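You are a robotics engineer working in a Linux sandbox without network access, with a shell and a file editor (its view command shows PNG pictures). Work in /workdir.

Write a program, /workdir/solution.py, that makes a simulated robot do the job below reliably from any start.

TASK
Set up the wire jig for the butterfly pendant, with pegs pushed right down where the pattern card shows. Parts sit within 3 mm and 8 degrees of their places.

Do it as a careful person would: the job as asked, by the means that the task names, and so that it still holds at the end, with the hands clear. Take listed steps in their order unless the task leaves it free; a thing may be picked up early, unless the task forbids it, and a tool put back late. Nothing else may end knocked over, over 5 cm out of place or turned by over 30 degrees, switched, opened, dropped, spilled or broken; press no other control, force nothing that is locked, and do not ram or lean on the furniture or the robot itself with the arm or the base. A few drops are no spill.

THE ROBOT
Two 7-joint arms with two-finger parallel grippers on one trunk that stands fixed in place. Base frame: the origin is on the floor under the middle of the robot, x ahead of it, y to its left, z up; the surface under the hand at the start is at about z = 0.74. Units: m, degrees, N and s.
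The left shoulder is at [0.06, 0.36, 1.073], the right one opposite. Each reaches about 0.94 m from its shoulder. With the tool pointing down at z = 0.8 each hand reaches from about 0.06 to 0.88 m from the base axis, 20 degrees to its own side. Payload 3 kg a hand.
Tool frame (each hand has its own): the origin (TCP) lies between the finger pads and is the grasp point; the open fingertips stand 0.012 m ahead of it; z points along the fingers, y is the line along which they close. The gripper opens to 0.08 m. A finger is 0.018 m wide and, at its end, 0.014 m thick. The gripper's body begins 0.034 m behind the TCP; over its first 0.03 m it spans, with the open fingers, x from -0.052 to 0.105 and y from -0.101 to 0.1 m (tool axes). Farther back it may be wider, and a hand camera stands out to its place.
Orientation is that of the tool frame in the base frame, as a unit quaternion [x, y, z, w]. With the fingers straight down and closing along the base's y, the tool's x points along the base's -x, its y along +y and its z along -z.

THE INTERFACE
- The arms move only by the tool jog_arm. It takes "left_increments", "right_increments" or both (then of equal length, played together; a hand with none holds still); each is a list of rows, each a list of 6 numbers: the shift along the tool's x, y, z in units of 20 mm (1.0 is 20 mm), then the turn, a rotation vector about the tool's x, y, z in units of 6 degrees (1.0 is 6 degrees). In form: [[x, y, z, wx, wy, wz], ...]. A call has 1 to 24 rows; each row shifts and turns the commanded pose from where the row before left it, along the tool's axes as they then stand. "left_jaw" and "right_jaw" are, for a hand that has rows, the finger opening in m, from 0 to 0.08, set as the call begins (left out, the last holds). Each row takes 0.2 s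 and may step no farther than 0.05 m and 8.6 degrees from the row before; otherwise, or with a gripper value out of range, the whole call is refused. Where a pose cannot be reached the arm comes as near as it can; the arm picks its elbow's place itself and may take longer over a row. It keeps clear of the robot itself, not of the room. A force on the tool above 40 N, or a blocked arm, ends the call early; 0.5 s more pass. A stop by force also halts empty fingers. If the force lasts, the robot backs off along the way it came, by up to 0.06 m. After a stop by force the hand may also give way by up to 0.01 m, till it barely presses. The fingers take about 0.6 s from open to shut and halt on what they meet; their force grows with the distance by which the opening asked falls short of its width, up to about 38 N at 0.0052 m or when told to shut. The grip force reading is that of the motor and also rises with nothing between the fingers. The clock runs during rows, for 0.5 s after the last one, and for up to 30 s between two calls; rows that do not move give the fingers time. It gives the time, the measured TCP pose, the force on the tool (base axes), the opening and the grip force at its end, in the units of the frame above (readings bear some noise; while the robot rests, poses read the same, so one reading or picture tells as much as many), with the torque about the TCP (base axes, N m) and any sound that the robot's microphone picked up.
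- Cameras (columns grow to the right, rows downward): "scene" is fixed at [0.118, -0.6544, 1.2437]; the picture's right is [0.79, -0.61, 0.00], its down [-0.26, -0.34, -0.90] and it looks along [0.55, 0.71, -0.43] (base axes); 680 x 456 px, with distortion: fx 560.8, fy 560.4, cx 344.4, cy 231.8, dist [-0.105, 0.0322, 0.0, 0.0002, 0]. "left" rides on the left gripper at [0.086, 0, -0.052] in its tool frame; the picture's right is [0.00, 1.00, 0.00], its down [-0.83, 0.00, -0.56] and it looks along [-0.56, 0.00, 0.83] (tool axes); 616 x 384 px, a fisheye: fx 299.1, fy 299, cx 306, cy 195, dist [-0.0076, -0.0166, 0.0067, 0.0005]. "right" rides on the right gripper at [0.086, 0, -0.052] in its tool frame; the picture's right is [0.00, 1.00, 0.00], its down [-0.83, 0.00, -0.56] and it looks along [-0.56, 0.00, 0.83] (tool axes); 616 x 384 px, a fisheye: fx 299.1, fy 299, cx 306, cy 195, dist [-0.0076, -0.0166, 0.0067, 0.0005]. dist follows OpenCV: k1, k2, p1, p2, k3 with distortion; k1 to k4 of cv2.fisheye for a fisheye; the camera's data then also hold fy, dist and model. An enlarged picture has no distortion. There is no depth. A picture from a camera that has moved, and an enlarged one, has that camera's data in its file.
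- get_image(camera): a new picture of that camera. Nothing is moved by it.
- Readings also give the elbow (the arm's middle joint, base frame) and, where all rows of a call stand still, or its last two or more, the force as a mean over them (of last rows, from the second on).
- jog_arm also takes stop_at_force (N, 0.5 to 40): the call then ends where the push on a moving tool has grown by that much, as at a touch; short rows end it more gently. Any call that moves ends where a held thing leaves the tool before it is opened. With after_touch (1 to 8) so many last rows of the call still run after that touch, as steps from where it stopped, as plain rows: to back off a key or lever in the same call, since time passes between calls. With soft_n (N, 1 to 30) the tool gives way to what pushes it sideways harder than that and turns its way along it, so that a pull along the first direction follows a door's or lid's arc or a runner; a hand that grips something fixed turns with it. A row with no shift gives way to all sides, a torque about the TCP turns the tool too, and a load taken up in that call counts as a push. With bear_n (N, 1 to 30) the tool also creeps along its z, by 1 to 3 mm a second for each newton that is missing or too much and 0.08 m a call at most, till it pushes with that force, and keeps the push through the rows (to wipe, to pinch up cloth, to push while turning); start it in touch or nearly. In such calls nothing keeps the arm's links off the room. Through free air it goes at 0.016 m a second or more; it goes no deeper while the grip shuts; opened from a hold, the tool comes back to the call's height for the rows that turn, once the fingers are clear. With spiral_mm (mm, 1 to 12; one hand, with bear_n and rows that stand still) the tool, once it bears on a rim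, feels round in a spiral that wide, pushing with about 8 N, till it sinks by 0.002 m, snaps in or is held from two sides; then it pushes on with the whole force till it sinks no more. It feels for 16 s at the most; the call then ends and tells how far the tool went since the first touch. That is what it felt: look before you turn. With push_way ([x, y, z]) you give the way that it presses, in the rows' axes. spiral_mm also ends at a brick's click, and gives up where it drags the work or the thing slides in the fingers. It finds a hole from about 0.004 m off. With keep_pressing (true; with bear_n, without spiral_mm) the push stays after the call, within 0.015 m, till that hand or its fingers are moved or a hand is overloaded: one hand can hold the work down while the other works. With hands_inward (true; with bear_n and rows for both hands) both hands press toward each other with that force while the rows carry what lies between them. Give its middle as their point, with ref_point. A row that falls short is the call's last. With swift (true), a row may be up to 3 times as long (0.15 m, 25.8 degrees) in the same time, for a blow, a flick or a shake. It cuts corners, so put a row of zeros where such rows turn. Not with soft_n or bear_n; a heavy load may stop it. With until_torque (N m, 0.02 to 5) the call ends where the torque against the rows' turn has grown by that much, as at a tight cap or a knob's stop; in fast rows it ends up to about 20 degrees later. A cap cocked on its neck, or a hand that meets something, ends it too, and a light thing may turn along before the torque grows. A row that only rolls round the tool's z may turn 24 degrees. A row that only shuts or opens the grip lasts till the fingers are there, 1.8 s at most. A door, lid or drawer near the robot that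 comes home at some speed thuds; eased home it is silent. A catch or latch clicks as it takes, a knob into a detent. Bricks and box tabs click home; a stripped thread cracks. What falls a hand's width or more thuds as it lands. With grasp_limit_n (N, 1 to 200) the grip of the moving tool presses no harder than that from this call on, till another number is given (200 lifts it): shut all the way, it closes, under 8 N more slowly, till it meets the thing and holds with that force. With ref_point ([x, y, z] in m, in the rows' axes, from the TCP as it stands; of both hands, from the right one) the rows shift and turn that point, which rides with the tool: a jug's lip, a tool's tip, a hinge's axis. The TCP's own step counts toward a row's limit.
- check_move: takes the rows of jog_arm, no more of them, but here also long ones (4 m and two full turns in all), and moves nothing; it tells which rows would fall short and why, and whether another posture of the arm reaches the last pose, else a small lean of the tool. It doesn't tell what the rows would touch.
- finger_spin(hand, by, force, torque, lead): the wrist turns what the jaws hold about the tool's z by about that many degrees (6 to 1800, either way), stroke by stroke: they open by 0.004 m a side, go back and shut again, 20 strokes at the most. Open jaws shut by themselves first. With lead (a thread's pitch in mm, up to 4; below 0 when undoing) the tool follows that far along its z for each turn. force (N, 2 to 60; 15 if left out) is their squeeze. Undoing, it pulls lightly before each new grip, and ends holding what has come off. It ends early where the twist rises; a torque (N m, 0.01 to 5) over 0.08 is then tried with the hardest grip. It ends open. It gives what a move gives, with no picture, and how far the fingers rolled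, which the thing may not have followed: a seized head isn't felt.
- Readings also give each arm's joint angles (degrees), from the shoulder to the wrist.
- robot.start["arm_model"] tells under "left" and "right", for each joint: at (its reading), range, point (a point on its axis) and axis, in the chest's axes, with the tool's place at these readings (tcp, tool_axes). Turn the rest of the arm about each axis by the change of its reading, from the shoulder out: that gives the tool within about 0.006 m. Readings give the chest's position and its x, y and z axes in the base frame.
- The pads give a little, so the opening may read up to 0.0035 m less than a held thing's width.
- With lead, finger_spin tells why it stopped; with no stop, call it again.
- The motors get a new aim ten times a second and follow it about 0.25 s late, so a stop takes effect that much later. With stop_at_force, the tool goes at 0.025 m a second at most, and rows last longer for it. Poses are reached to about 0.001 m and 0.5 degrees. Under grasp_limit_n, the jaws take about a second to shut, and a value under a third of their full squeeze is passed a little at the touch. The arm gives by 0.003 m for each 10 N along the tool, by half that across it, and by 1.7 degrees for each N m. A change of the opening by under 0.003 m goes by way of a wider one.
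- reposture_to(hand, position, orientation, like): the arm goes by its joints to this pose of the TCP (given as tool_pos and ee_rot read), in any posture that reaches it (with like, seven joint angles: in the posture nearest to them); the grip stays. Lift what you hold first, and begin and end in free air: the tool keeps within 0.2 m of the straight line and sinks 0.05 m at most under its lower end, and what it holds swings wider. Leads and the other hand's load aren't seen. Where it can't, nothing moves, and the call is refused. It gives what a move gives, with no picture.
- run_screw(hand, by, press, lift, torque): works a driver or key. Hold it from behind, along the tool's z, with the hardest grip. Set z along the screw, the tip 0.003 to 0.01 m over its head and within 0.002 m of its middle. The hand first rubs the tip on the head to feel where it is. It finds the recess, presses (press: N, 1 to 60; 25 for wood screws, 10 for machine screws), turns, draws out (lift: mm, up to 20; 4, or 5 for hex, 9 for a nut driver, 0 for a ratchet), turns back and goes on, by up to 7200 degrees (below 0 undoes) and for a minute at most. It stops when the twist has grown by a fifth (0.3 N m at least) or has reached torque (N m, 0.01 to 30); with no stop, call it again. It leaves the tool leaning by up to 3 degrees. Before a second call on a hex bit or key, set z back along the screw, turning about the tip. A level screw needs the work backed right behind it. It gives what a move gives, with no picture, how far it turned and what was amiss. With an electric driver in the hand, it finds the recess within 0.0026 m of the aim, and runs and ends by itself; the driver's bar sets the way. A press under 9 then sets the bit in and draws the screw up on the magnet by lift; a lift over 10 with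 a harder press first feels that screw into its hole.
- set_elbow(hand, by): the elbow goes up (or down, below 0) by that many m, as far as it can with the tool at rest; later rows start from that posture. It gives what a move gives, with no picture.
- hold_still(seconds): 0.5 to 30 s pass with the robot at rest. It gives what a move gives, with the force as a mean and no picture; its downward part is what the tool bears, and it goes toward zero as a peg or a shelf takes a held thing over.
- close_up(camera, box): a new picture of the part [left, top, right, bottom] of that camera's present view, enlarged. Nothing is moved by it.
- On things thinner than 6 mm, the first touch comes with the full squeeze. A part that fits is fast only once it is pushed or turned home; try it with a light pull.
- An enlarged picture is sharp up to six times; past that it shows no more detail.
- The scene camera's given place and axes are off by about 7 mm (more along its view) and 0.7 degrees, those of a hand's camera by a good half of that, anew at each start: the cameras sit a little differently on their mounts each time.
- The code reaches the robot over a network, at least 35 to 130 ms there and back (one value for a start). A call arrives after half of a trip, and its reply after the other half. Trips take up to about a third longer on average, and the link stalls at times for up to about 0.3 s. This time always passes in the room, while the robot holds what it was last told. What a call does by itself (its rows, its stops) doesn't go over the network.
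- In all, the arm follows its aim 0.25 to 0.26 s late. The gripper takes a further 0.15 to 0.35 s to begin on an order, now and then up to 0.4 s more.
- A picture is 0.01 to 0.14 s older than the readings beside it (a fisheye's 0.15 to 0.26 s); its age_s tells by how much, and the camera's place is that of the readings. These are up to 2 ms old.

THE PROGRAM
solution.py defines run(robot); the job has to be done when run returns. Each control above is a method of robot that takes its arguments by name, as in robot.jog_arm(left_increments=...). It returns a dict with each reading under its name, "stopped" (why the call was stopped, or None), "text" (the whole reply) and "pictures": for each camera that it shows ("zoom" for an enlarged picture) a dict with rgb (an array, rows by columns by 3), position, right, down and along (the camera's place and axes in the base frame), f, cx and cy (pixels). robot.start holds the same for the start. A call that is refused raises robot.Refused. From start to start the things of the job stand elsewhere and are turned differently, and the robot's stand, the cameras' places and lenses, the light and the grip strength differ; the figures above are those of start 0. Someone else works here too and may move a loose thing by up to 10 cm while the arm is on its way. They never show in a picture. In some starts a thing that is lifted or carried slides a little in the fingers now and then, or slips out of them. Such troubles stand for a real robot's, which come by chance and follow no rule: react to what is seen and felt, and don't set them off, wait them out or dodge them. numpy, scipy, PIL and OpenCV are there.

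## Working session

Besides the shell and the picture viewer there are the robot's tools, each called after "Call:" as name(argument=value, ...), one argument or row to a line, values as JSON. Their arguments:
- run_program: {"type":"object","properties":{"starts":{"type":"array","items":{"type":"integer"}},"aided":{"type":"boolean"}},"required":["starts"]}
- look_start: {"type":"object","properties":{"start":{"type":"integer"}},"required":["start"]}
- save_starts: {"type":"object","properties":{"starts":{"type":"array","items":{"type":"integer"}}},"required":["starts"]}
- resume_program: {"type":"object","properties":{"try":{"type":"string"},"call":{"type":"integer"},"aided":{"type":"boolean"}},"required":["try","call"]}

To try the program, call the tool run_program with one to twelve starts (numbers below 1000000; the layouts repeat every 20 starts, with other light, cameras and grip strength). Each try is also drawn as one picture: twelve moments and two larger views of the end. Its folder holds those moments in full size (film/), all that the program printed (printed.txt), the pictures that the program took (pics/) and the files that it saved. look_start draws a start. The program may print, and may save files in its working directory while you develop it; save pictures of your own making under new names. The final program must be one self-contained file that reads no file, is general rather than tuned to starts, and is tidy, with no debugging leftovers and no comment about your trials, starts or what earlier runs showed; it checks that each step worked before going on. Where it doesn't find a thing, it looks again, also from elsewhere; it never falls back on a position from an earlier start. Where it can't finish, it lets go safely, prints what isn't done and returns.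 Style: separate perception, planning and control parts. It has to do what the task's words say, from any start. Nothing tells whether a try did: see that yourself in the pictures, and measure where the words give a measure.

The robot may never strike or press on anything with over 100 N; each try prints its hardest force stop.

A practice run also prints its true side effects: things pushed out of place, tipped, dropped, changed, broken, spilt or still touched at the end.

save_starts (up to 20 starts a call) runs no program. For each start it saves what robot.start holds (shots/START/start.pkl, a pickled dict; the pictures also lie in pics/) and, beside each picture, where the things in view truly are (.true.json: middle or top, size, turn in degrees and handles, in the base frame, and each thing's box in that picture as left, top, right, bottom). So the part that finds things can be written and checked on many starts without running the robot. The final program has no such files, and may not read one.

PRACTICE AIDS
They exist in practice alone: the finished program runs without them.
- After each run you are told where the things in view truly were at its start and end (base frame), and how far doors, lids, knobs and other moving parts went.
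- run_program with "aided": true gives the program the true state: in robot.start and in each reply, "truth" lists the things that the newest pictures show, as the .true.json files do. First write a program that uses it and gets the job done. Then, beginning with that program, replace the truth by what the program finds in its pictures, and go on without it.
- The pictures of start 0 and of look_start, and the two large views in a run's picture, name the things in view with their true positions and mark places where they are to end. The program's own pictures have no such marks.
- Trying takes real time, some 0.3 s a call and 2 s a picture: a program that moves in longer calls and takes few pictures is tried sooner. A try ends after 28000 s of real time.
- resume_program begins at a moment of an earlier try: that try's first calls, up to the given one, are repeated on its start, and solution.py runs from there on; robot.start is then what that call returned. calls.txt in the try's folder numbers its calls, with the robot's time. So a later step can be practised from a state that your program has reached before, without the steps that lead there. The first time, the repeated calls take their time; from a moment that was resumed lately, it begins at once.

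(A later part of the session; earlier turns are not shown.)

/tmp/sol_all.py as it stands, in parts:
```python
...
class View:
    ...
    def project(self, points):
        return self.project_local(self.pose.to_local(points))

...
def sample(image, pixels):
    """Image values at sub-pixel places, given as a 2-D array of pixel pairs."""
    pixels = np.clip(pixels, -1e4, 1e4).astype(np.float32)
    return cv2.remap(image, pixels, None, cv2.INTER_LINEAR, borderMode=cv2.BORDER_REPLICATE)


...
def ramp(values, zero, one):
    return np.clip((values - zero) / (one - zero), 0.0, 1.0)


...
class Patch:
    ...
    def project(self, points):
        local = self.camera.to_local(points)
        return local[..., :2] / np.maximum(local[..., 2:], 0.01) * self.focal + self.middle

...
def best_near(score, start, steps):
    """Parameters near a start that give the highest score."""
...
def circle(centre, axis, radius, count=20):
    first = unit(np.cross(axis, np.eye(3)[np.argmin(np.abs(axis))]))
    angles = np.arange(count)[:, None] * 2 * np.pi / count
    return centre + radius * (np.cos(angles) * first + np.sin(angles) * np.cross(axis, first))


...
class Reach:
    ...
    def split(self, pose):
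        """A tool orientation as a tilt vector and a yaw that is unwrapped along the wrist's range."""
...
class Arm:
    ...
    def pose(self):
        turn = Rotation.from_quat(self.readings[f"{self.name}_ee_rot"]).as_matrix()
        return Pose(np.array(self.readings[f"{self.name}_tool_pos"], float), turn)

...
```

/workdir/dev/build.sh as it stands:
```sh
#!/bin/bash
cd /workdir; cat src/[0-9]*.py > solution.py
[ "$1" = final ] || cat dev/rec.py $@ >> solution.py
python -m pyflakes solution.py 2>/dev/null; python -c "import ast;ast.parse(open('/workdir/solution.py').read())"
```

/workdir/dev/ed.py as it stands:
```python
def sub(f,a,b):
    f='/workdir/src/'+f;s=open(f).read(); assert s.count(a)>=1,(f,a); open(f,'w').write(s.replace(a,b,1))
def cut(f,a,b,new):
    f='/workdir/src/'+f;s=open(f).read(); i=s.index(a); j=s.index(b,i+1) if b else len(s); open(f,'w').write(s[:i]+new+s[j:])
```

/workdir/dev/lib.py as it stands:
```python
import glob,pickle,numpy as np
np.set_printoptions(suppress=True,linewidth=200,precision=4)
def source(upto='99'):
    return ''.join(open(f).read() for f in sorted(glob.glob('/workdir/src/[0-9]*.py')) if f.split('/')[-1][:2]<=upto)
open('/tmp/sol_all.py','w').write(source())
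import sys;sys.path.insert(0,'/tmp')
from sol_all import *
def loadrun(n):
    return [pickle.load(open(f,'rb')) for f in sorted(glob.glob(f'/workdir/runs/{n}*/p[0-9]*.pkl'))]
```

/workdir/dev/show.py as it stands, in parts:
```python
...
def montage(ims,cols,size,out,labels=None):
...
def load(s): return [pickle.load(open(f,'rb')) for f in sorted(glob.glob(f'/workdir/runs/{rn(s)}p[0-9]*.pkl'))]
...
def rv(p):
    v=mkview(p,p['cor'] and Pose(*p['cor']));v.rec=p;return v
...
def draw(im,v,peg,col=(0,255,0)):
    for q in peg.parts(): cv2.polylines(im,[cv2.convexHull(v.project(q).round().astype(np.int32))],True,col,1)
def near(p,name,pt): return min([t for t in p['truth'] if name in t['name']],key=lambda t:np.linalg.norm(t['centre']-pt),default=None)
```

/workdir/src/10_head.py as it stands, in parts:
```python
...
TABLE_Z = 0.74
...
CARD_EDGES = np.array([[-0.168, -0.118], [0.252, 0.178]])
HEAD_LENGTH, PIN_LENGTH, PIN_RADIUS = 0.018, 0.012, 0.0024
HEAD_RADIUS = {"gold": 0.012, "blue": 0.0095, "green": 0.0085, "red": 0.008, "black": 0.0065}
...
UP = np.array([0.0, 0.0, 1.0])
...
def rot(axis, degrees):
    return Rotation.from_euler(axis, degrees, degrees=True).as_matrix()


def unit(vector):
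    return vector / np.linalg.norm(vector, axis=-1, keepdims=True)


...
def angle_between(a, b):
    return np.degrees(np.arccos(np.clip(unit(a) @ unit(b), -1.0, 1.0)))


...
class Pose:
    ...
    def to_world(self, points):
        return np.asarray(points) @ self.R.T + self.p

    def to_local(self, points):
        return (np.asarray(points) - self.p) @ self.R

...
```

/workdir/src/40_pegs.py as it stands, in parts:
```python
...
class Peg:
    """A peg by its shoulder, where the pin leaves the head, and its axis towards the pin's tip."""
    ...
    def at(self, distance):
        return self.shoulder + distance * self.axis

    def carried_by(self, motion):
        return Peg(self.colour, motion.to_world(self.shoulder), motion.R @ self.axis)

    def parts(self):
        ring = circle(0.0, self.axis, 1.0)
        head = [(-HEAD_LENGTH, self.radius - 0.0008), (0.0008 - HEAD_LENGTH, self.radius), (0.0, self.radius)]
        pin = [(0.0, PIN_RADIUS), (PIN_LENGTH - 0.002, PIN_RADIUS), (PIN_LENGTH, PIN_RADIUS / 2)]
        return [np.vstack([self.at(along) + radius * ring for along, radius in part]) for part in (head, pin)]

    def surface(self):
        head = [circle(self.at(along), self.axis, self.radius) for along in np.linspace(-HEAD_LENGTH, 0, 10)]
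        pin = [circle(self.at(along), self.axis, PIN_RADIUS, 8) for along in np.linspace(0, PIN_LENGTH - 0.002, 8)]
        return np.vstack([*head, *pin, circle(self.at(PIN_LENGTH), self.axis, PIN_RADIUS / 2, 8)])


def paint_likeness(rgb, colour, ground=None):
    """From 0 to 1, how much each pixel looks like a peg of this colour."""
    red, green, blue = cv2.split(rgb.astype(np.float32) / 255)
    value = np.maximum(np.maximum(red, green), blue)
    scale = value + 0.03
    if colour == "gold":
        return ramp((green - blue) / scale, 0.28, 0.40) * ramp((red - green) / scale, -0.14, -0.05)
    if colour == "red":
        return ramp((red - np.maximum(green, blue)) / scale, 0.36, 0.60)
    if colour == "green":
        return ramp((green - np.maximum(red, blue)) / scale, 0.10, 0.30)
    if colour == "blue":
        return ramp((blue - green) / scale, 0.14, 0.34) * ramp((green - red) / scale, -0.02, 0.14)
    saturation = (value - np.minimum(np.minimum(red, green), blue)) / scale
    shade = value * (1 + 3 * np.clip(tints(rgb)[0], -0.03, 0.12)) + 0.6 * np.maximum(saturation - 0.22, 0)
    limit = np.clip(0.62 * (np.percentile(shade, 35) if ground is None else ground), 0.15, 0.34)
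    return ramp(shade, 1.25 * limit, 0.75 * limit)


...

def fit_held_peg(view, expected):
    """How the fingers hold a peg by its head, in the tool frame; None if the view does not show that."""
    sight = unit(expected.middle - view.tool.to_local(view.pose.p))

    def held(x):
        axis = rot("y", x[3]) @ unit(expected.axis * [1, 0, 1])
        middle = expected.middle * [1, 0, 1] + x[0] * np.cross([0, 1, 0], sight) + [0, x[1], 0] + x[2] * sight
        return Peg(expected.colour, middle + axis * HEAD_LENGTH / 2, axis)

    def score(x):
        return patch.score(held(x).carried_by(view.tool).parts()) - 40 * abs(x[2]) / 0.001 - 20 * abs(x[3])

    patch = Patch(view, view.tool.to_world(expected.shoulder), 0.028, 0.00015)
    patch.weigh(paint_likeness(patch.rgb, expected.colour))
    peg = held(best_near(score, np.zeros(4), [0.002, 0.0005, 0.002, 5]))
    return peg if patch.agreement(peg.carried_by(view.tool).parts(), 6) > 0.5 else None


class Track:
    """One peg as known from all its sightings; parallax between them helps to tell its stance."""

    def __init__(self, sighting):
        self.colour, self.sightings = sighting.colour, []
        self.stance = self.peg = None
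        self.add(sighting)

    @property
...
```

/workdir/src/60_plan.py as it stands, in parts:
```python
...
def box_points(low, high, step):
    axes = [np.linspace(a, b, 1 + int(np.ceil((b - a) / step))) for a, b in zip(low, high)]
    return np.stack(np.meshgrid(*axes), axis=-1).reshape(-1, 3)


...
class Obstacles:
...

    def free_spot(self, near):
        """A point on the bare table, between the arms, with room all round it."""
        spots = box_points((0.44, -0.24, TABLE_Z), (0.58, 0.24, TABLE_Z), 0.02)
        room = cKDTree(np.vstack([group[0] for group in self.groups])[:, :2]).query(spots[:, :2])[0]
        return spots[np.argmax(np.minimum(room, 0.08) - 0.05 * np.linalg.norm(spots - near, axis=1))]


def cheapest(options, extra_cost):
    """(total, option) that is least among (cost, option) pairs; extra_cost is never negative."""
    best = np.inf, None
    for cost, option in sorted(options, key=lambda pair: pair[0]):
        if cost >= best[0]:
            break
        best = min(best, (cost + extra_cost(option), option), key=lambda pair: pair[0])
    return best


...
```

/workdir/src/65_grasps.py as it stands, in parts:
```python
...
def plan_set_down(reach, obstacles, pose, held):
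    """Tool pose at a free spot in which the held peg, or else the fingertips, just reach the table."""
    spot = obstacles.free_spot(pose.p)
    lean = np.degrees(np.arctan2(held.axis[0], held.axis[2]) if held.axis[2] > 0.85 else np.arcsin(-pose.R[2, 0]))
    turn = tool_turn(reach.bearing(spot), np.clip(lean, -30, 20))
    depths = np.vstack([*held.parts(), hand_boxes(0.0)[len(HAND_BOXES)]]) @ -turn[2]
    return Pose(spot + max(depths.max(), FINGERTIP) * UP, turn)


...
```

View /workdir/dev/v1.png

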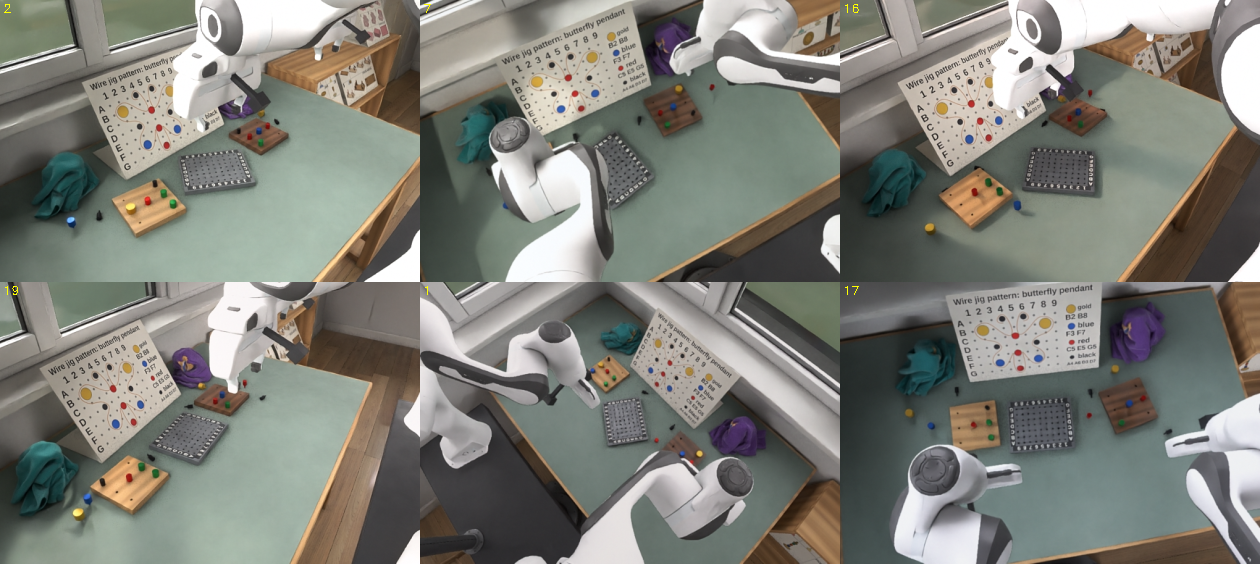

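```bash
cd /workdir/dev && python - <<'E'
from ed import *
cut('40_pegs.py','def fit_held_peg','class Track','''def facing_edges(radius):
    """Short segments along a peg's edges as seen from +x, with its axis along z and its head's middle at zero."""
    def arc(radius, across, along):
        return np.column_stack([radius * np.sqrt(1 - (across / radius) ** 2), across, np.full_like(across, along)])

    curves = [arc(PIN_RADIUS / 2, np.linspace(-0.001, 0.001, 5), PIN_LENGTH)]
    for side in (1, -1):
        curves += [arc(side * (radius - CHAMFER), np.linspace(-1, 1, 11) * (radius - 0.003), -HEAD_LENGTH),
                   arc(radius, side * np.linspace(0.003, radius - 0.001, 7), 0.0),
                   np.linspace([0, side * PIN_RADIUS, 0.007], [0, side * PIN_RADIUS, 0.0095], 4)]
    return np.vstack([np.stack([curve[:-1], curve[1:]], axis=1) for curve in curves]) + HEAD_LENGTH / 2 * UP


def edge_strength(slopes, segments):
    """From 0 to 1, how sharply a picture with these slopes changes across each set of pixel segments."""
    along = unit(segments[..., 1, :] - segments[..., 0, :])
    by_column, by_row = (sample(slope, segments.mean(axis=-2)) for slope in slopes)
    change = np.linalg.norm(by_column * along[..., 1:] - by_row * along[..., :1], axis=-1)
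    return np.mean(change / (change + 0.05), axis=-1)


def fit_held_peg(view, expected):
    """How the fingers hold a peg by its head, in the tool frame; None if the view does not show that.

    The pads leave it free to shift along the tool's x and z and to tilt about its y.
    """
    edges, eye = facing_edges(expected.radius), view.tool.to_local(view.pose.p)
    sight = unit((expected.middle - eye) * [1, 0, 1])
    ways = np.array([np.cross([0, 1, 0], sight), [0, 1, 0], sight])
    middle, tilt = expected.middle * [1, 0, 1], np.degrees(np.arctan2(expected.axis[0], expected.axis[2]))

    def slopes(blur):
        sigma = blur * view.focal[0] / np.linalg.norm(middle - eye)
        smooth = cv2.GaussianBlur(np.sqrt(view.rgb / np.float32(255)), (0, 0), sigma)
        return [sigma * np.gradient(smooth, axis=axis) for axis in (1, 0)]

    def merit(slopes, shifts, turn):
        points = edges @ rot("y", tilt + turn).T + middle + (shifts @ ways)[:, None, None]
        return edge_strength(slopes, view.project(view.tool.to_world(points))) - np.abs(shifts) @ [5, 5, 12] - 0.001 * abs(turn)

    coarse, fine = slopes(0.0003), slopes(0.00015)
    shifts = np.array(list(itertools.product(np.arange(-20, 21) * 0.0004, (-0.0005, 0, 0.0005), np.arange(-3, 4) * 0.002)))
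    turns = np.arange(-30, 31, 2.5)
    merits = np.array([merit(coarse, shifts, turn) for turn in turns])
    best_turn, best_shift = np.unravel_index(merits.argmax(), merits.shape)
    x = [*shifts[best_shift], turns[best_turn]]
    for level in (coarse, fine):
        x = best_near(lambda x: merit(level, x[None, :3], x[3])[0], x, [0.0002, 0.0002, 0.001, 1.5])
    axis = rot("y", tilt + x[3]) @ UP
    peg = Peg(expected.colour, middle + x[:3] @ ways + axis * HEAD_LENGTH / 2, axis)
    fit_held_peg.merit = merit(fine, x[None, :3], x[3])[0]
    return peg if merit(fine, x[None, :3], x[3])[0] > 0.3 else None


''')
sub('40_pegs.py','self.radius - 0.0008), (0.0008 - HEAD','self.radius - CHAMFER), (CHAMFER - HEAD')
sub('10_head.py','HEAD_LENGTH, PIN_LENGTH, PIN_RADIUS = 0.018, 0.012, 0.0024','HEAD_LENGTH, CHAMFER, PIN_LENGTH, PIN_RADIUS = 0.018, 0.0008, 0.012, 0.0024')
cut('40_pegs.py','    if colour == "gold"','    saturation =','''    glare = ramp(value, 0.88, 0.96)
    if colour == "gold":
        yellow = np.maximum(ramp((green - blue) / scale, 0.28, 0.40), ramp(green, 0.9, 0.96) * ramp(green - blue, 0.08, 0.2))
        return yellow * ramp((red - green) / scale, -0.14, -0.05)
    if colour == "red":
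        return ramp((red - np.maximum(green, blue)) / scale + 0.16 * glare, 0.36, 0.60)
    if colour == "green":
        return ramp((green - np.maximum(red, blue)) / scale, 0.10, 0.30)
    if colour == "blue":
        deep = ramp((blue - green) / scale, 0.14, 0.34) * ramp((green - red) / scale, -0.02, 0.14)
        return np.maximum(deep, ramp(blue, 0.88, 0.96) * ramp(blue - red, 0.14, 0.26))
''')
E
cat > t_held.py <<'E'
from show import *
import time
ims=[];L=[];E=[]
for d in sorted(glob.glob(f'/workdir/runs/{sys.argv[1]}*')):
  for k,p in enumerate(loadrun(d.split('/')[-1]+'/../'+d.split('/')[-1][:-1]+'['+d[-1]+']') if 0 else [pickle.load(open(f,'rb')) for f in sorted(glob.glob(d+'/p[0-9]*.pkl'))]):
    if p['tag'].endswith('seat') and p['held'] and p['f']>800:
        v=rv(p);h=Peg(*p['held']);w=h.carried_by(v.tool);t=near(p,h.colour,w.shoulder);im=v.rgb.copy();t0=time.time();f=fit_held_peg(v,h);tl=v.tool.to_local(t['centre'])
        f=f or h;fw=f.carried_by(v.tool);draw(im,v,fw);e0=(h.at(-.003)-tl)*1e3;e=(f.at(-.003)-tl)*1e3;te=angle_between(fw.axis,-UP)-t['tilt'];E.append([*e0,*e,te,fit_held_peg.merit])
        if len(sys.argv)>2 or np.abs(e).max()>1.5 or np.abs(e0).max()>2.5 or abs(te)>2.5 or t['tilt']>3 or fit_held_peg.merit<.4:
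            print(d[-2:],k,h.colour,'exp',e0.round(1),'fit',e.round(1),'tilt',t['tilt'],round(te,1),'m%.2f t%.1f'%(fit_held_peg.merit,time.time()-t0));ims.append(im);L.append(d[-2:]+' '+str(k))
print(len(E),np.median(E,0).round(2),np.std(E,0).round(2))
if ims: montage(ims[:15],5,300,'v1.png',L)
E
python t_held.py 011 all
```

```text
t0 45 gold exp [-0.  -0.3  0.4] fit [-0.7 -0.1  0.7] tilt 0 0.9 m0.62 t0.5
t0 50 red exp [ 0.3 -0.5 -0. ] fit [-2.5  0.1  2.1] tilt 1 -0.4 m0.55 t0.4
t0 55 red exp [0.2 0.1 0.4] fit [-1.4  0.3  1.8] tilt 0 0.2 m0.65 t0.4
t0 60 blue exp [0.4 0.4 0.5] fit [-0.5  0.7  1. ] tilt 1 -0.4 m0.62 t0.4
t0 65 red exp [ 0.6  0.4 -0.2] fit [-1.8  0.2  1.3] tilt 0 0.4 m0.64 t0.4
t0 70 black exp [-0.1 -0.3  1.9] fit [-1.3 -0.6  1.7] tilt 0 0.2 m0.72 t0.4
t0 75 blue exp [-0.3  0.5 -0.3] fit [-0.4  0.2  0.7] tilt 1 -0.8 m0.70 t0.4
t0 77 blue exp [-10.3   0.6  11.4] fit [-5.3 -0.2  7.4] tilt 9 -1.0 m0.52 t0.4
t0 79 blue exp [-9.6 -0.3 11.3] fit [-5.1 -0.5  7.8] tilt 9 -1.3 m0.53 t0.4
9 [-0.04  0.05  0.4  -1.41  0.1   1.66 -0.42  0.62] [4.21 0.39 4.62 1.77 0.39 2.65 0.67 0.07]
```

```bash
cd /workdir/dev && cat > t_x.py <<'E'
from show import *
P=loadrun('011');ims=[]
for k in (45,50,55,70):
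    p=P[k];v=rv(p);h=Peg(*p['held']);f=fit_held_peg(v,h);eye=v.tool.to_local(v.pose.p)
    tl=v.tool.to_local(near(p,h.colour,v.tool.to_world(h.shoulder))['centre']);s=unit(f.middle-eye);d=(tl-f.at(-.003))@s
    pts=facing_edges(h.radius)@rot('y',np.degrees(np.arctan2(f.axis[0],f.axis[2]))).T+f.middle+d*s
    im=(255*(v.rgb/255.)**.6).astype(np.uint8);px=v.project(v.tool.to_world(pts)).reshape(-1,2);c=px.mean(0).astype(int)
    im=cv2.resize(im,None,fx=2,fy=2,interpolation=cv2.INTER_CUBIC)
    for q in px: cv2.circle(im,tuple((q*2+.5).round().astype(int).tolist()),2,(0,255,0),-1)
    ims.append(im[200:1050,2*c[0]-200:2*c[0]+200]);print(eye,d)
montage(ims,4,380,'v1.png')
E
python t_x.py
```

```text
[ 0.0782 -0.0013 -0.0464] -0.001022151350457643
[ 0.0882  0.0008 -0.0617] -0.00323480024282982
[ 0.0786 -0.0014 -0.0462] -0.002188675779870058
[ 0.0778 -0.0021 -0.046 ] -0.001991238933550805
```

View /workdir/dev/v1.png

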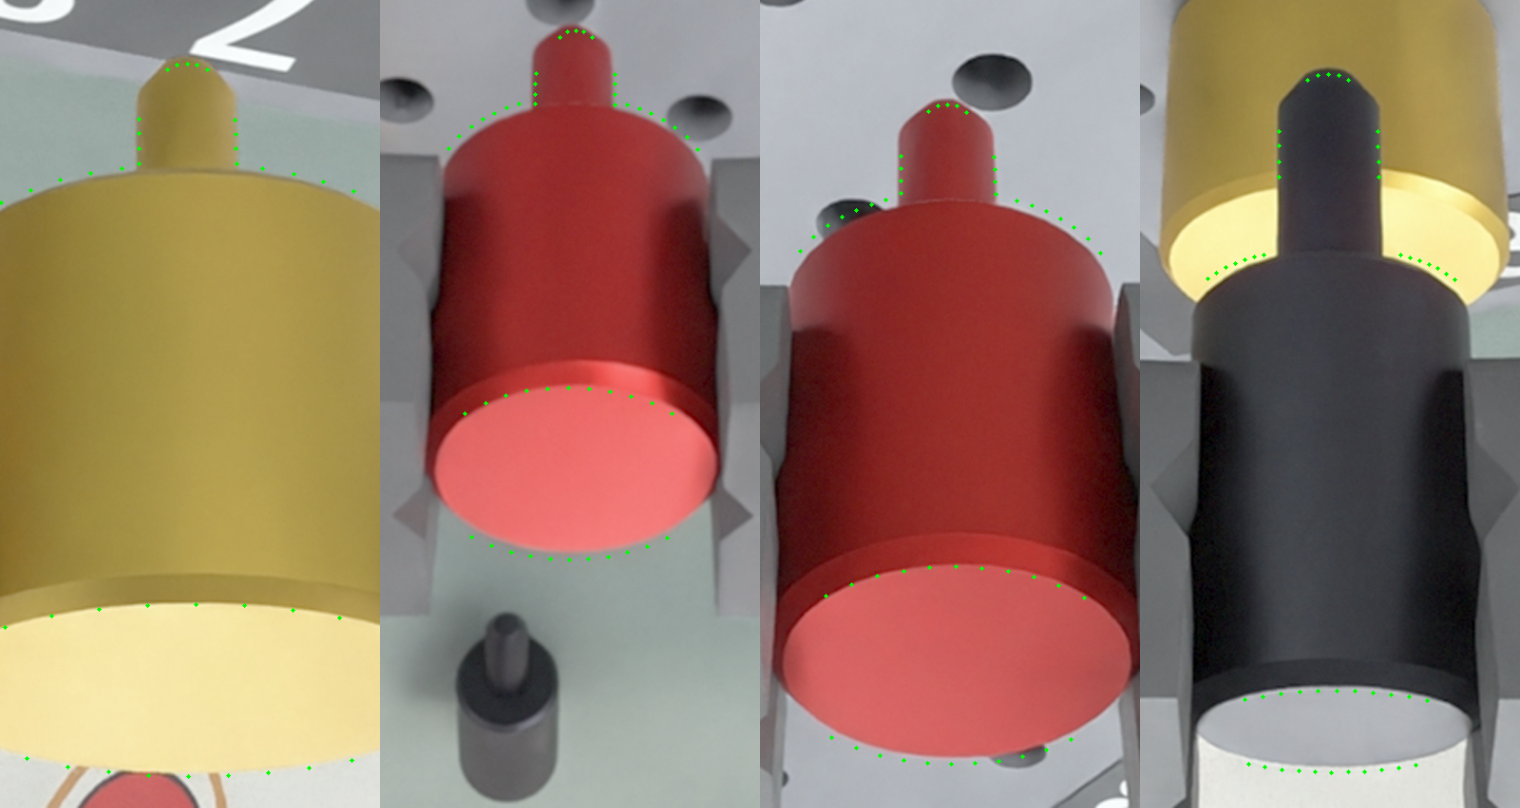

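```bash
cd /workdir/dev && cat > t_x.py <<'E'
from show import *
import sol_all
P=loadrun('011');D=[]
for k in (45,50,55,60,65,70,75):
    p=P[k];v=rv(p);h=Peg(*p['held']);t=near(p,h.colour,v.tool.to_world(h.shoulder));D.append((v,h,v.tool.to_local(t['centre'])))
def mk(ch,sh,tip):
  def fe(radius):
    def arc(radius, across, along):
        return np.column_stack([radius * np.sqrt(1 - (across / radius) ** 2), across, np.full_like(across, along)])
    curves = [arc(tip, np.linspace(-0.001, 0.001, 7), PIN_LENGTH)]
    for side in (1, -1):
        curves += [arc(side * (radius - ch), np.linspace(-1, 1, 11) * (radius - 0.003), -HEAD_LENGTH),
                   arc(radius, side * np.linspace(0.003, radius - 0.001, 7), -sh),
                   np.linspace([0, side * PIN_RADIUS, 0.0075], [0, side * PIN_RADIUS, 0.01], 4)]
    return np.vstack([np.stack([curve[:-1], curve[1:]], axis=1) for curve in curves]) + HEAD_LENGTH / 2 * UP
  return fe
for prm in ((1,.4,1.5),(1,.3,1.5),(1,.5,1.5),(1,.4,1.3),(1,.4,1.7),(.9,.4,1.5),(1.1,.4,1.5),(1.2,.4,1.5)):
    sol_all.facing_edges=mk(*np.array(prm)/1e3);o=[]
    for v,h,tl in D:
        f=fit_held_peg(v,h);o.append([(f.at(-.003)-tl)@unit(tl-v.tool.to_local(v.pose.p))*1e3,fit_held_peg.merit])
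    o=np.array(o);print(prm,o[:,0].round(1),o[:,1].mean().round(3))
E
python t_x.py
```

```text
(1, 0.4, 1.5) [-0.1  1.3  0.7  0.   0.5  0.6 -0. ] 0.71
(1, 0.3, 1.5) [0.2 1.6 0.9 0.1 0.7 0.9 0.1] 0.7
(1, 0.5, 1.5) [-0.2  1.   0.5  0.   0.3  0.5 -0.3] 0.717
(1, 0.4, 1.3) [-0.2  1.2  0.6 -0.   0.4  0.5 -0.3] 0.697
(1, 0.4, 1.7) [0.1 1.3 0.8 0.1 0.7 0.8 0.1] 0.718
(0.9, 0.4, 1.5) [-0.1  1.7  1.   0.1  0.8  0.7 -0. ] 0.715
(1.1, 0.4, 1.5) [-0.   1.   0.5  0.   0.3  0.6 -0.1] 0.703
(1.2, 0.4, 1.5) [-0.   0.7  0.2 -0.2  0.1  0.5 -0.2] 0.693
```

```bash
cd /workdir/dev && python - <<'E'
from ed import *
sub('10_head.py','HEAD_LENGTH, CHAMFER, PIN_LENGTH, PIN_RADIUS = 0.018, 0.0008, 0.012, 0.0024','HEAD_LENGTH, CHAMFER = 0.018, 0.001\nPIN_LENGTH, PIN_RADIUS, TIP_RADIUS = 0.012, 0.0024, 0.0016')
sub('40_pegs.py','arc(PIN_RADIUS / 2, np.linspace(-0.001, 0.001, 5)','arc(TIP_RADIUS, np.linspace(-0.001, 0.001, 7)')
sub('40_pegs.py','radius - 0.001, 7), 0.0)','radius - 0.001, 7), -CHAMFER / 2)')
sub('40_pegs.py','0.007], [0, side * PIN_RADIUS, 0.0095]','0.0075], [0, side * PIN_RADIUS, 0.01]')
sub('40_pegs.py','(PIN_LENGTH, PIN_RADIUS / 2)','(PIN_LENGTH, TIP_RADIUS)')
sub('40_pegs.py','self.axis, PIN_RADIUS / 2, 8)','self.axis, TIP_RADIUS, 8)')
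cut('60_plan.py','    def free_spot','def cheapest','''    def free_spot(self, side, near):
        """A point on the bare table before one arm, with room all round it."""
        spots = box_points((0.42, -0.08, TABLE_Z), (0.58, 0.36, TABLE_Z), 0.02) * [1, side, 1]
        room = cKDTree(np.vstack([group[0] for group in self.groups])[:, :2]).query(spots[:, :2])[0]
        return spots[np.argmax(np.minimum(room, 0.08) - 0.05 * np.linalg.norm(spots - near, axis=1))]


''')
sub('65_grasps.py','free_spot(pose.p)','free_spot(reach.side, pose.p)')
E
echo "MOST_SETBACKS=7" > short.py; ./build.sh dev/short.py
```

```text
(no output)
```

Call:
run_program(
  starts=[0,1,3,4,5,10],
  aided=true,
)

```text
start 0: the program ran to its end; ended at 660 s after 368 calls; force stops 0; side effects: none; picture: runs/013_start0/film.png
truly, at the start (base frame, m): wire jig plate middle [0.583, 0.028, 0.748], turned -79.0 degrees; blue jig peg middle [0.619, 0.388, 0.749], turned 179.0 degrees; gold jig peg middle [0.677, 0.326, 0.761], turned 89.0 degrees; red jig peg middle [0.676, 0.278, 0.761], turned 89.0 degrees; black jig peg middle [0.736, 0.406, 0.746], turned 43.0 degrees; black jig peg middle [0.716, 0.179, 0.746], turned 176.0 degrees; black jig peg middle [0.643, -0.332, 0.746], turned 120.0 degrees; red jig peg middle [0.665, -0.135, 0.761], turned 87.0 degrees; blue jig peg middle [0.663, -0.183, 0.761], turned 87.0 degrees; red jig peg middle [0.661, -0.231, 0.761], turned 87.0 degrees; black jig peg middle [0.726, -0.051, 0.746], turned 60.0 degrees; gold jig peg middle [0.733, -0.294, 0.755], turned 151.0 degrees; green jig peg middle [0.617, -0.133, 0.761], turned 87.0 degrees; dark peg block middle [0.663, -0.183, 0.749], turned -93.0 degrees; green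 jig peg middle [0.627, 0.231, 0.761], turned 89.0 degrees; green jig peg middle [0.675, 0.23, 0.761], turned 89.0 degrees
truly, at the end (base frame, m): wire jig plate middle [0.583, 0.028, 0.748], turned -79.0 degrees; blue jig peg middle [0.54, 0.056, 0.759], turned 76.0 degrees; gold jig peg middle [0.608, 0.087, 0.759], turned 89.0 degrees; red jig peg middle [0.6, 0.032, 0.759], turned 73.0 degrees; black jig peg middle [0.59, -0.008, 0.759], turned -105.0 degrees; black jig peg middle [0.64, 0.021, 0.759], turned -154.0 degrees; black jig peg middle [0.576, 0.063, 0.759], turned -106.0 degrees; red jig peg middle [0.53, 0.018, 0.759], turned 102.0 degrees; blue jig peg middle [0.554, -0.015, 0.759], turned 57.0 degrees; red jig peg middle [0.565, 0.024, 0.759], turned 104.0 degrees; black jig peg middle [0.633, 0.056, 0.759], turned -128.0 degrees; gold jig peg middle [0.628, -0.018, 0.759], turned -180.0 degrees; pale peg block middle [0.676, 0.278, 0.749], turned -91.0 degrees; green jig peg middle [0.627, 0.231, 0.761], turned 89.0 degrees; green jig peg middle [0.675, 0.23, 0.761], turned 89.0 degrees; dark peg block middle [0.663, -0.184, 0.749], turned -93.0 degrees
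gold peg set in B8
gold peg set in B2
red peg set in C5
red peg set in G5
blue peg set in F7
red peg set in E5
black peg set in D7
blue peg set in F3
Taking stock again: the fingers meet something beside a black peg
black peg set in A4
black peg set in D3
black peg set in A6
The jig is set up.

start 1: the program ran to its end; ended at 547 s after 314 calls; force stops 0; side effects: none; picture: runs/013_start1/film.png
truly, at the start (base frame, m): wire jig plate middle [0.587, -0.024, 0.748], turned 57.0 degrees; blue jig peg middle [0.64, 0.254, 0.761], turned 89.0 degrees; gold jig peg middle [0.688, 0.253, 0.761], turned 89.0 degrees; red jig peg middle [0.687, 0.205, 0.761], turned 89.0 degrees; black jig peg middle [0.736, 0.253, 0.761], turned 89.0 degrees; black jig peg middle [0.747, 0.016, 0.746], turned -155.0 degrees; black jig peg middle [0.637, -0.431, 0.746], turned -17.0 degrees; red jig peg middle [0.622, -0.181, 0.755], turned -176.0 degrees; blue jig peg middle [0.656, -0.292, 0.761], turned 92.0 degrees; red jig peg middle [0.657, -0.34, 0.761], turned 92.0 degrees; black jig peg middle [0.719, -0.182, 0.746], turned 94.0 degrees; gold jig peg middle [0.705, -0.338, 0.761], turned 92.0 degrees; green jig peg middle [0.639, 0.158, 0.761], turned 89.0 degrees; green jig peg middle [0.606, -0.245, 0.761], turned 92.0 degrees; dark peg block middle [0.656, -0.292, 0.749], turned -88.0 degrees; green jig peg middle [0.687, 0.157, 0.761], turned 89.0 degrees
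truly, at the end (base frame, m): wire jig plate middle [0.587, -0.024, 0.748], turned 57.0 degrees; blue jig peg middle [0.637, -0.013, 0.759], turned 59.0 degrees; gold jig peg middle [0.586, 0.041, 0.759], turned 90.0 degrees; red jig peg middle [0.572, -0.014, 0.759], turned 74.0 degrees; black jig peg middle [0.551, 0.021, 0.759], turned 89.0 degrees; black jig peg middle [0.567, -0.054, 0.759], turned -77.0 degrees; black jig peg middle [0.532, -0.009, 0.759], turned -164.0 degrees; red jig peg middle [0.632, -0.053, 0.759], turned -161.0 degrees; blue jig peg middle [0.598, -0.073, 0.759], turned 122.0 degrees; red jig peg middle [0.602, -0.034, 0.759], turned 92.0 degrees; black jig peg middle [0.606, 0.006, 0.759], turned 88.0 degrees; gold jig peg middle [0.527, -0.049, 0.759], turned 122.0 degrees; dark peg block middle [0.655, -0.292, 0.749], turned -89.0 degrees; green jig peg middle [0.606, -0.245, 0.761], turned 91.0 degrees; pale peg block middle [0.687, 0.205, 0.749], turned -90.0 degrees; green jig peg middle [0.639, 0.158, 0.761], turned 90.0 degrees
red peg set in G5
gold peg set in B8
blue peg set in F7
black peg set in A6
red peg set in C5
blue peg set in F3
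gold peg set in B2
red peg set in E5
black peg set in D3
black peg set in D7
black peg set in A4
The jig is set up.

start 3: the program ran to its end; ended at 566 s after 323 calls; force stops 0; side effects: none; picture: runs/013_start3/film.png
truly, at the start (base frame, m): wire jig plate middle [0.526, -0.042, 0.748], turned -5.0 degrees; blue jig peg middle [0.523, 0.22, 0.755], turned -83.0 degrees; gold jig peg middle [0.812, 0.251, 0.755], turned 45.0 degrees; red jig peg middle [0.67, 0.24, 0.761], turned 90.0 degrees; black jig peg middle [0.711, 0.381, 0.746], turned 178.0 degrees; black jig peg middle [0.675, 0.149, 0.746], turned 160.0 degrees; black jig peg middle [0.516, -0.186, 0.746], turned -91.0 degrees; red jig peg middle [0.67, -0.192, 0.761], turned 90.0 degrees; blue jig peg middle [0.67, -0.24, 0.761], turned 90.0 degrees; red jig peg middle [0.67, -0.288, 0.761], turned 90.0 degrees; black jig peg middle [0.691, -0.072, 0.746], turned -84.0 degrees; gold jig peg middle [0.771, -0.282, 0.752], turned -90.0 degrees; green jig peg middle [0.622, 0.192, 0.761], turned 90.0 degrees; green jig peg middle [0.67, 0.192, 0.761], turned 90.0 degrees; green jig peg middle [0.622, -0.192, 0.761], turned 90.0 degrees; pale peg block middle [0.67, 0.24, 0.749], turned -90.0 degrees
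truly, at the end (base frame, m): wire jig plate middle [0.525, -0.042, 0.748], turned -5.0 degrees; blue jig peg middle [0.486, -0.075, 0.759], turned -113.0 degrees; gold jig peg middle [0.474, -0.002, 0.759], turned 14.0 degrees; red jig peg middle [0.527, -0.024, 0.759], turned 59.0 degrees; black jig peg middle [0.56, -0.045, 0.759], turned -32.0 degrees; black jig peg middle [0.488, -0.039, 0.759], turned 16.0 degrees; black jig peg middle [0.511, 0.013, 0.759], turned -105.0 degrees; red jig peg middle [0.52, -0.095, 0.759], turned 74.0 degrees; blue jig peg middle [0.557, -0.081, 0.759], turned 121.0 degrees; red jig peg middle [0.524, -0.06, 0.759], turned 135.0 degrees; black jig peg middle [0.547, 0.011, 0.759], turned -120.0 degrees; gold jig peg middle [0.582, -0.01, 0.759], turned -38.0 degrees; dark peg block middle [0.67, -0.24, 0.749], turned -90.0 degrees; pale peg block middle [0.67, 0.24, 0.749], turned -90.0 degrees; green jig peg middle [0.622, -0.192, 0.761], turned 90.0 degrees; green jig peg middle [0.622, 0.192, 0.761], turned 90.0 degrees
gold peg set in B2
blue peg set in F3
red peg set in C5
red peg set in G5
blue peg set in F7
red peg set in E5
black peg set in D7
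black peg set in D3
black peg set in A6
black peg set in A4
gold peg set in B8
The jig is set up.

start 4: the program ran to its end; ended at 669 s after 354 calls; force stops 0; side effects: none; picture: runs/013_start4/film.png
truly, at the start (base frame, m): wire jig plate middle [0.77, 0.0, 0.748], turned -90.0 degrees; blue jig peg middle [0.65, 0.231, 0.755], turned -120.0 degrees; gold jig peg middle [0.765, 0.379, 0.755], turned 160.0 degrees; red jig peg middle [0.78, 0.241, 0.761], turned 88.0 degrees; black jig peg middle [0.829, 0.287, 0.761], turned 88.0 degrees; black jig peg middle [0.835, 0.134, 0.746], turned -148.0 degrees; black jig peg middle [0.739, -0.391, 0.746], turned 57.0 degrees; red jig peg middle [0.77, -0.192, 0.761], turned 90.0 degrees; blue jig peg middle [0.77, -0.24, 0.761], turned 90.0 degrees; red jig peg middle [0.77, -0.288, 0.761], turned 90.0 degrees; black jig peg middle [0.787, -0.143, 0.746], turned 98.0 degrees; gold jig peg middle [0.879, -0.259, 0.755], turned -131.0 degrees; green jig peg middle [0.731, 0.194, 0.761], turned 88.0 degrees; green jig peg middle [0.779, 0.193, 0.761], turned 88.0 degrees; pale peg block middle [0.78, 0.241, 0.749], turned -92.0 degrees; green jig peg middle [0.722, -0.192, 0.761], turned 90.0 degrees
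truly, at the end (base frame, m): wire jig plate middle [0.77, 0.0, 0.748], turned -90.0 degrees; blue jig peg middle [0.734, 0.036, 0.759], turned -134.0 degrees; gold jig peg middle [0.806, 0.054, 0.759], turned 130.0 degrees; red jig peg middle [0.716, 0.0, 0.759], turned 119.0 degrees; black jig peg middle [0.77, 0.036, 0.759], turned 73.0 degrees; black jig peg middle [0.824, -0.018, 0.759], turned -42.0 degrees; black jig peg middle [0.824, 0.018, 0.759], turned -122.0 degrees; red jig peg middle [0.752, 0.0, 0.759], turned 121.0 degrees; blue jig peg middle [0.734, -0.036, 0.759], turned 165.0 degrees; red jig peg middle [0.788, 0.0, 0.759], turned 120.0 degrees; black jig peg middle [0.77, -0.036, 0.759], turned -120.0 degrees; gold jig peg middle [0.806, -0.054, 0.759], turned -116.0 degrees; green jig peg middle [0.722, -0.192, 0.761], turned 90.0 degrees; green jig peg middle [0.731, 0.194, 0.761], turned 89.0 degrees; dark peg block middle [0.77, -0.24, 0.749], turned -90.0 degrees; pale peg block middle [0.78, 0.241, 0.749], turned -91.0 degrees
gold peg set in B2
blue peg set in F3
black peg set in D3
red peg set in G5
red peg set in E5
blue peg set in F7
red peg set in C5
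Taking stock again: the fingers meet something beside a black peg
gold peg set in B8
black peg set in D7
black peg set in A4
black peg set in A6
The jig is set up.

start 5: the program ran to its end; ended at 737 s after 397 calls; force stops 0; side effects: none; picture: runs/013_start5/film.png
truly, at the start (base frame, m): wire jig plate middle [0.583, 0.084, 0.748], turned 123.0 degrees; blue jig peg middle [0.432, 0.295, 0.755], turned 9.0 degrees; gold jig peg middle [0.752, 0.478, 0.755], turned -59.0 degrees; red jig peg middle [0.68, 0.335, 0.761], turned 88.0 degrees; black jig peg middle [0.816, 0.339, 0.746], turned 28.0 degrees; black jig peg middle [0.726, 0.286, 0.761], turned 88.0 degrees; black jig peg middle [0.723, -0.286, 0.746], turned -110.0 degrees; red jig peg middle [0.67, -0.092, 0.761], turned 90.0 degrees; blue jig peg middle [0.67, -0.14, 0.761], turned 90.0 degrees; red jig peg middle [0.67, -0.188, 0.761], turned 90.0 degrees; black jig peg middle [0.767, -0.119, 0.746], turned -177.0 degrees; gold jig peg middle [0.782, -0.289, 0.755], turned -105.0 degrees; green jig peg middle [0.63, 0.289, 0.761], turned 88.0 degrees; green jig peg middle [0.678, 0.287, 0.761], turned 88.0 degrees; pale peg block middle [0.68, 0.335, 0.749], turned -92.0 degrees; green jig peg middle [0.622, -0.092, 0.761], turned 90.0 degrees
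truly, at the end (base frame, m): wire jig plate middle [0.583, 0.084, 0.748], turned 123.0 degrees; blue jig peg middle [0.594, 0.134, 0.759], turned 9.0 degrees; gold jig peg middle [0.523, 0.11, 0.759], turned -107.0 degrees; red jig peg middle [0.628, 0.114, 0.759], turned 32.0 degrees; black jig peg middle [0.602, 0.054, 0.759], turned -26.0 degrees; black jig peg middle [0.564, 0.115, 0.759], turned 88.0 degrees; black jig peg middle [0.528, 0.071, 0.759], turned -137.0 degrees; red jig peg middle [0.568, 0.074, 0.759], turned 106.0 degrees; blue jig peg middle [0.633, 0.074, 0.759], turned 104.0 degrees; red jig peg middle [0.598, 0.093, 0.759], turned 91.0 degrees; black jig peg middle [0.547, 0.039, 0.759], turned 72.0 degrees; gold jig peg middle [0.582, 0.019, 0.759], turned -90.0 degrees; green jig peg middle [0.63, 0.289, 0.761], turned 88.0 degrees; pale peg block middle [0.679, 0.335, 0.749], turned -92.0 degrees; green jig peg middle [0.678, 0.287, 0.761], turned 88.0 degrees; teal beaded t-shirt middle [0.875, 0.45, 0.771], its own corners (two of the hem, then the upper outer ends) [[0.955, 0.459, 0.741], [0.884, 0.447, 0.741], [0.827, 0.549, 0.741], [0.93, 0.376, 0.741]], the middle of its top edge [0.788, 0.475, 0.748], 20% lying open
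gold peg set in B8
blue peg set in F7
gold peg set in B2
red peg set in G5
black peg set in D7
red peg set in C5
blue peg set in F3
red peg set in E5
black peg set in A6
Taking stock again: the black peg does not sit in A4
black peg set in A4
Taking stock again: the fingers did not close properly on a black peg
black peg set in D3
The jig is set up.

start 10: the program ran to its end; ended at 683 s after 382 calls; force stops 0; side effects: none; picture: runs/013_start10/film.png
truly, at the start (base frame, m): wire jig plate middle [0.567, -0.027, 0.748], turned -24.0 degrees; blue jig peg middle [0.604, 0.326, 0.755], turned -152.0 degrees; gold jig peg middle [0.672, 0.306, 0.755], turned 59.0 degrees; red jig peg middle [0.67, 0.19, 0.761], turned 90.0 degrees; black jig peg middle [0.797, 0.227, 0.746], turned 56.0 degrees; black jig peg middle [0.757, 0.183, 0.746], turned 100.0 degrees; black jig peg middle [0.72, -0.437, 0.746], turned -77.0 degrees; red jig peg middle [0.639, -0.23, 0.761], turned 95.0 degrees; blue jig peg middle [0.643, -0.278, 0.761], turned 95.0 degrees; red jig peg middle [0.647, -0.326, 0.761], turned 95.0 degrees; black jig peg middle [0.742, -0.218, 0.746], turned -85.0 degrees; gold jig peg middle [0.778, -0.289, 0.755], turned 61.0 degrees; green jig peg middle [0.592, -0.234, 0.761], turned 95.0 degrees; dark peg block middle [0.643, -0.278, 0.749], turned -85.0 degrees; green jig peg middle [0.622, 0.142, 0.761], turned 90.0 degrees; green jig peg middle [0.67, 0.142, 0.761], turned 90.0 degrees
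truly, at the end (base frame, m): wire jig plate middle [0.567, -0.027, 0.748], turned -24.0 degrees; blue jig peg middle [0.52, -0.045, 0.759], turned 164.0 degrees; gold jig peg middle [0.532, 0.028, 0.759], turned 28.0 degrees; red jig peg middle [0.574, -0.011, 0.759], turned 74.0 degrees; black jig peg middle [0.599, -0.042, 0.759], turned -29.0 degrees; black jig peg middle [0.534, -0.012, 0.759], turned -101.0 degrees; black jig peg middle [0.605, 0.015, 0.759], turned -134.0 degrees; red jig peg middle [0.545, -0.076, 0.759], turned 79.0 degrees; blue jig peg middle [0.585, -0.074, 0.759], turned 126.0 degrees; red jig peg middle [0.56, -0.044, 0.759], turned -175.0 degrees; black jig peg middle [0.572, 0.03, 0.759], turned 49.0 degrees; gold jig peg middle [0.631, -0.016, 0.759], turned 76.0 degrees; dark peg block middle [0.643, -0.277, 0.749], turned -85.0 degrees; green jig peg middle [0.591, -0.234, 0.761], turned 95.0 degrees; pale peg block middle [0.67, 0.19, 0.749], turned -90.0 degrees; green jig peg middle [0.622, 0.142, 0.761], turned 90.0 degrees
blue peg set in F3
gold peg set in B2
gold peg set in B8
red peg set in C5
red peg set in G5
blue peg set in F7
red peg set in E5
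black peg set in D7
Taking stock again: the fingers did not close properly on a black peg
black peg set in A4
black peg set in A6
black peg set in D3
The jig is set up.
```

```bash
cd /workdir; for d in runs/013*; do echo == $d; grep -B7 "^SETBACK" $d/log.txt | grep -v "^NEXT" | cut -c1-175; done; grep -c "sank\|spiral" runs/013*/log.txt; cd dev; python t_held.py 013
```

```text
== runs/013_start0
  p58 c224 t372.9 handle left
  PLAN black [0.716  0.1816 0.7465] [0.1  0.99 0.  ] left>right A6 lean15 yaw-96 at [0.7172 0.1926 0.7538] w0.0048 d[ 1.  11.8 10.6 30. ]
  p59 c226 t376.8 handle/pick left
  REFINE [0.8 1.8 0. ] 2
    c227 handle/pick/approach left [0.7179, 0.195, 0.7723] F[0.7, -0.6, -0.4] w0.0158 
    c228 handle/pick/approach left [0.7181, 0.1949, 0.7703] F[0.1, -0.2, 0.5] w0.0159 stopped in row 3 (left hand): the force on the tool changed by as much as was asked; the 
SETBACK the fingers meet something beside a black peg
== runs/013_start1
== runs/013_start10
  PLAN black [0.7539 0.1818 0.7465] [-0.98 -0.21  0.  ] left>None None lean0.0 yaw-18 at [0.7613 0.1842 0.7552] w0.0203 d[ 1.3 30.   2.3 30. ]
  p62 c236 t401.5 handle/pick left
  REFINE [-1.   1.8  0. ] 6
    c237 handle/pick/approach left [0.7595, 0.1864, 0.7747] F[0.0, -0.4, -0.4] w0.0296 
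    c238 handle/pick/approach left [0.7605, 0.1869, 0.7549] F[0.8, -0.4, -0.7] w0.0296 
    c239 handle/pick/approach left [0.7599, 0.1857, 0.7551] F[0.8, 0.1, -0.4] w0.0296 
    c240 handle/pick/grip left [0.7604, 0.1852, 0.7552] F[0.4, -0.3, -0.5] w0.0111 
SETBACK the fingers did not close properly on a black peg
== runs/013_start3
== runs/013_start4
  p53 c182 t305.8 handle left
  PLAN black [0.8374 0.1319 0.7465] [ 0.5  -0.87  0.  ] left>None None lean0.0 yaw20 at [0.8333 0.134  0.7552] w0.0310 d[ 0.8  8.8 17.1 30. ]
  p54 c185 t315.7 handle/pick left
  REFINE [-1.7 -1.   0. ] 5
    c186 handle/pick/approach left [0.8319, 0.1324, 0.7729] F[-0.2, 0.8, -1.1] w0.0354 
    c187 handle/pick/approach left [0.8318, 0.1313, 0.7696] F[-0.3, 0.2, 0.8] w0.0354 stopped in row 3 (left hand): the force on the tool changed by as much as was asked; the 
SETBACK the fingers meet something beside a black peg
== runs/013_start5
  PLATE [-0.   0.   0.2]
  p70 c271 t470.0 handle/seat left
  HELD black [0.0035 0.0001 0.018 ] [ 0.26 -0.01  0.97] -> black [0.0036 0.0004 0.0183] [0.25 0.   0.97]
    c273 handle/seat/push_home/approach left [0.5456, 0.0405, 0.7968] F[-0.1, 0.0, 0.1] w0.0114 
    c274 handle/seat/push_home/approach left [0.5465, 0.0407, 0.7896] F[-0.8, -0.2, -0.3] w0.0114 
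    c275 handle/seat/push_home left [0.547, 0.0407, 0.7744] F[0.1, 0.8, 0.6] w0.0114 stopped in row 10 (left hand): the force on the tool changed by as much as was asked; the 
  p71 c278 t480.3 handle/seat left
SETBACK the black peg does not sit in A4
--
  PLAN black [0.8141 0.3418 0.7465] [-0.5   0.87  0.  ] left>None None lean0.0 yaw-90 at [0.8186 0.3376 0.7552] w0.0203 d[26.9 30.   4.9 -0.6]
  p89 c328 t591.0 handle/pick left
  REFINE [0.4 1.7 0. ] 2
    c329 handle/pick/approach left [0.8191, 0.3399, 0.7739] F[-0.1, 0.2, 0.6] w0.0294 
    c330 handle/pick/approach left [0.8197, 0.3399, 0.7553] F[0.2, -0.8, 0.6] w0.0294 
    c331 handle/pick/approach left [0.8195, 0.3389, 0.7554] F[-0.9, 0.3, 0.3] w0.0294 
    c332 handle/pick/grip left [0.8195, 0.3389, 0.7555] F[0.7, -0.5, -0.3] w0.0113 
SETBACK the fingers did not close properly on a black peg
runs/013_start0/log.txt:0
runs/013_start1/log.txt:0
runs/013_start10/log.txt:0
runs/013_start3/log.txt:1
runs/013_start4/log.txt:0
runs/013_start5/log.txt:0
67 [ 0.05  0.11  0.1  -0.11  0.24  0.62  0.31  0.7 ] [0.54 0.64 0.66 0.49 0.48 0.4  0.73 0.06]
```

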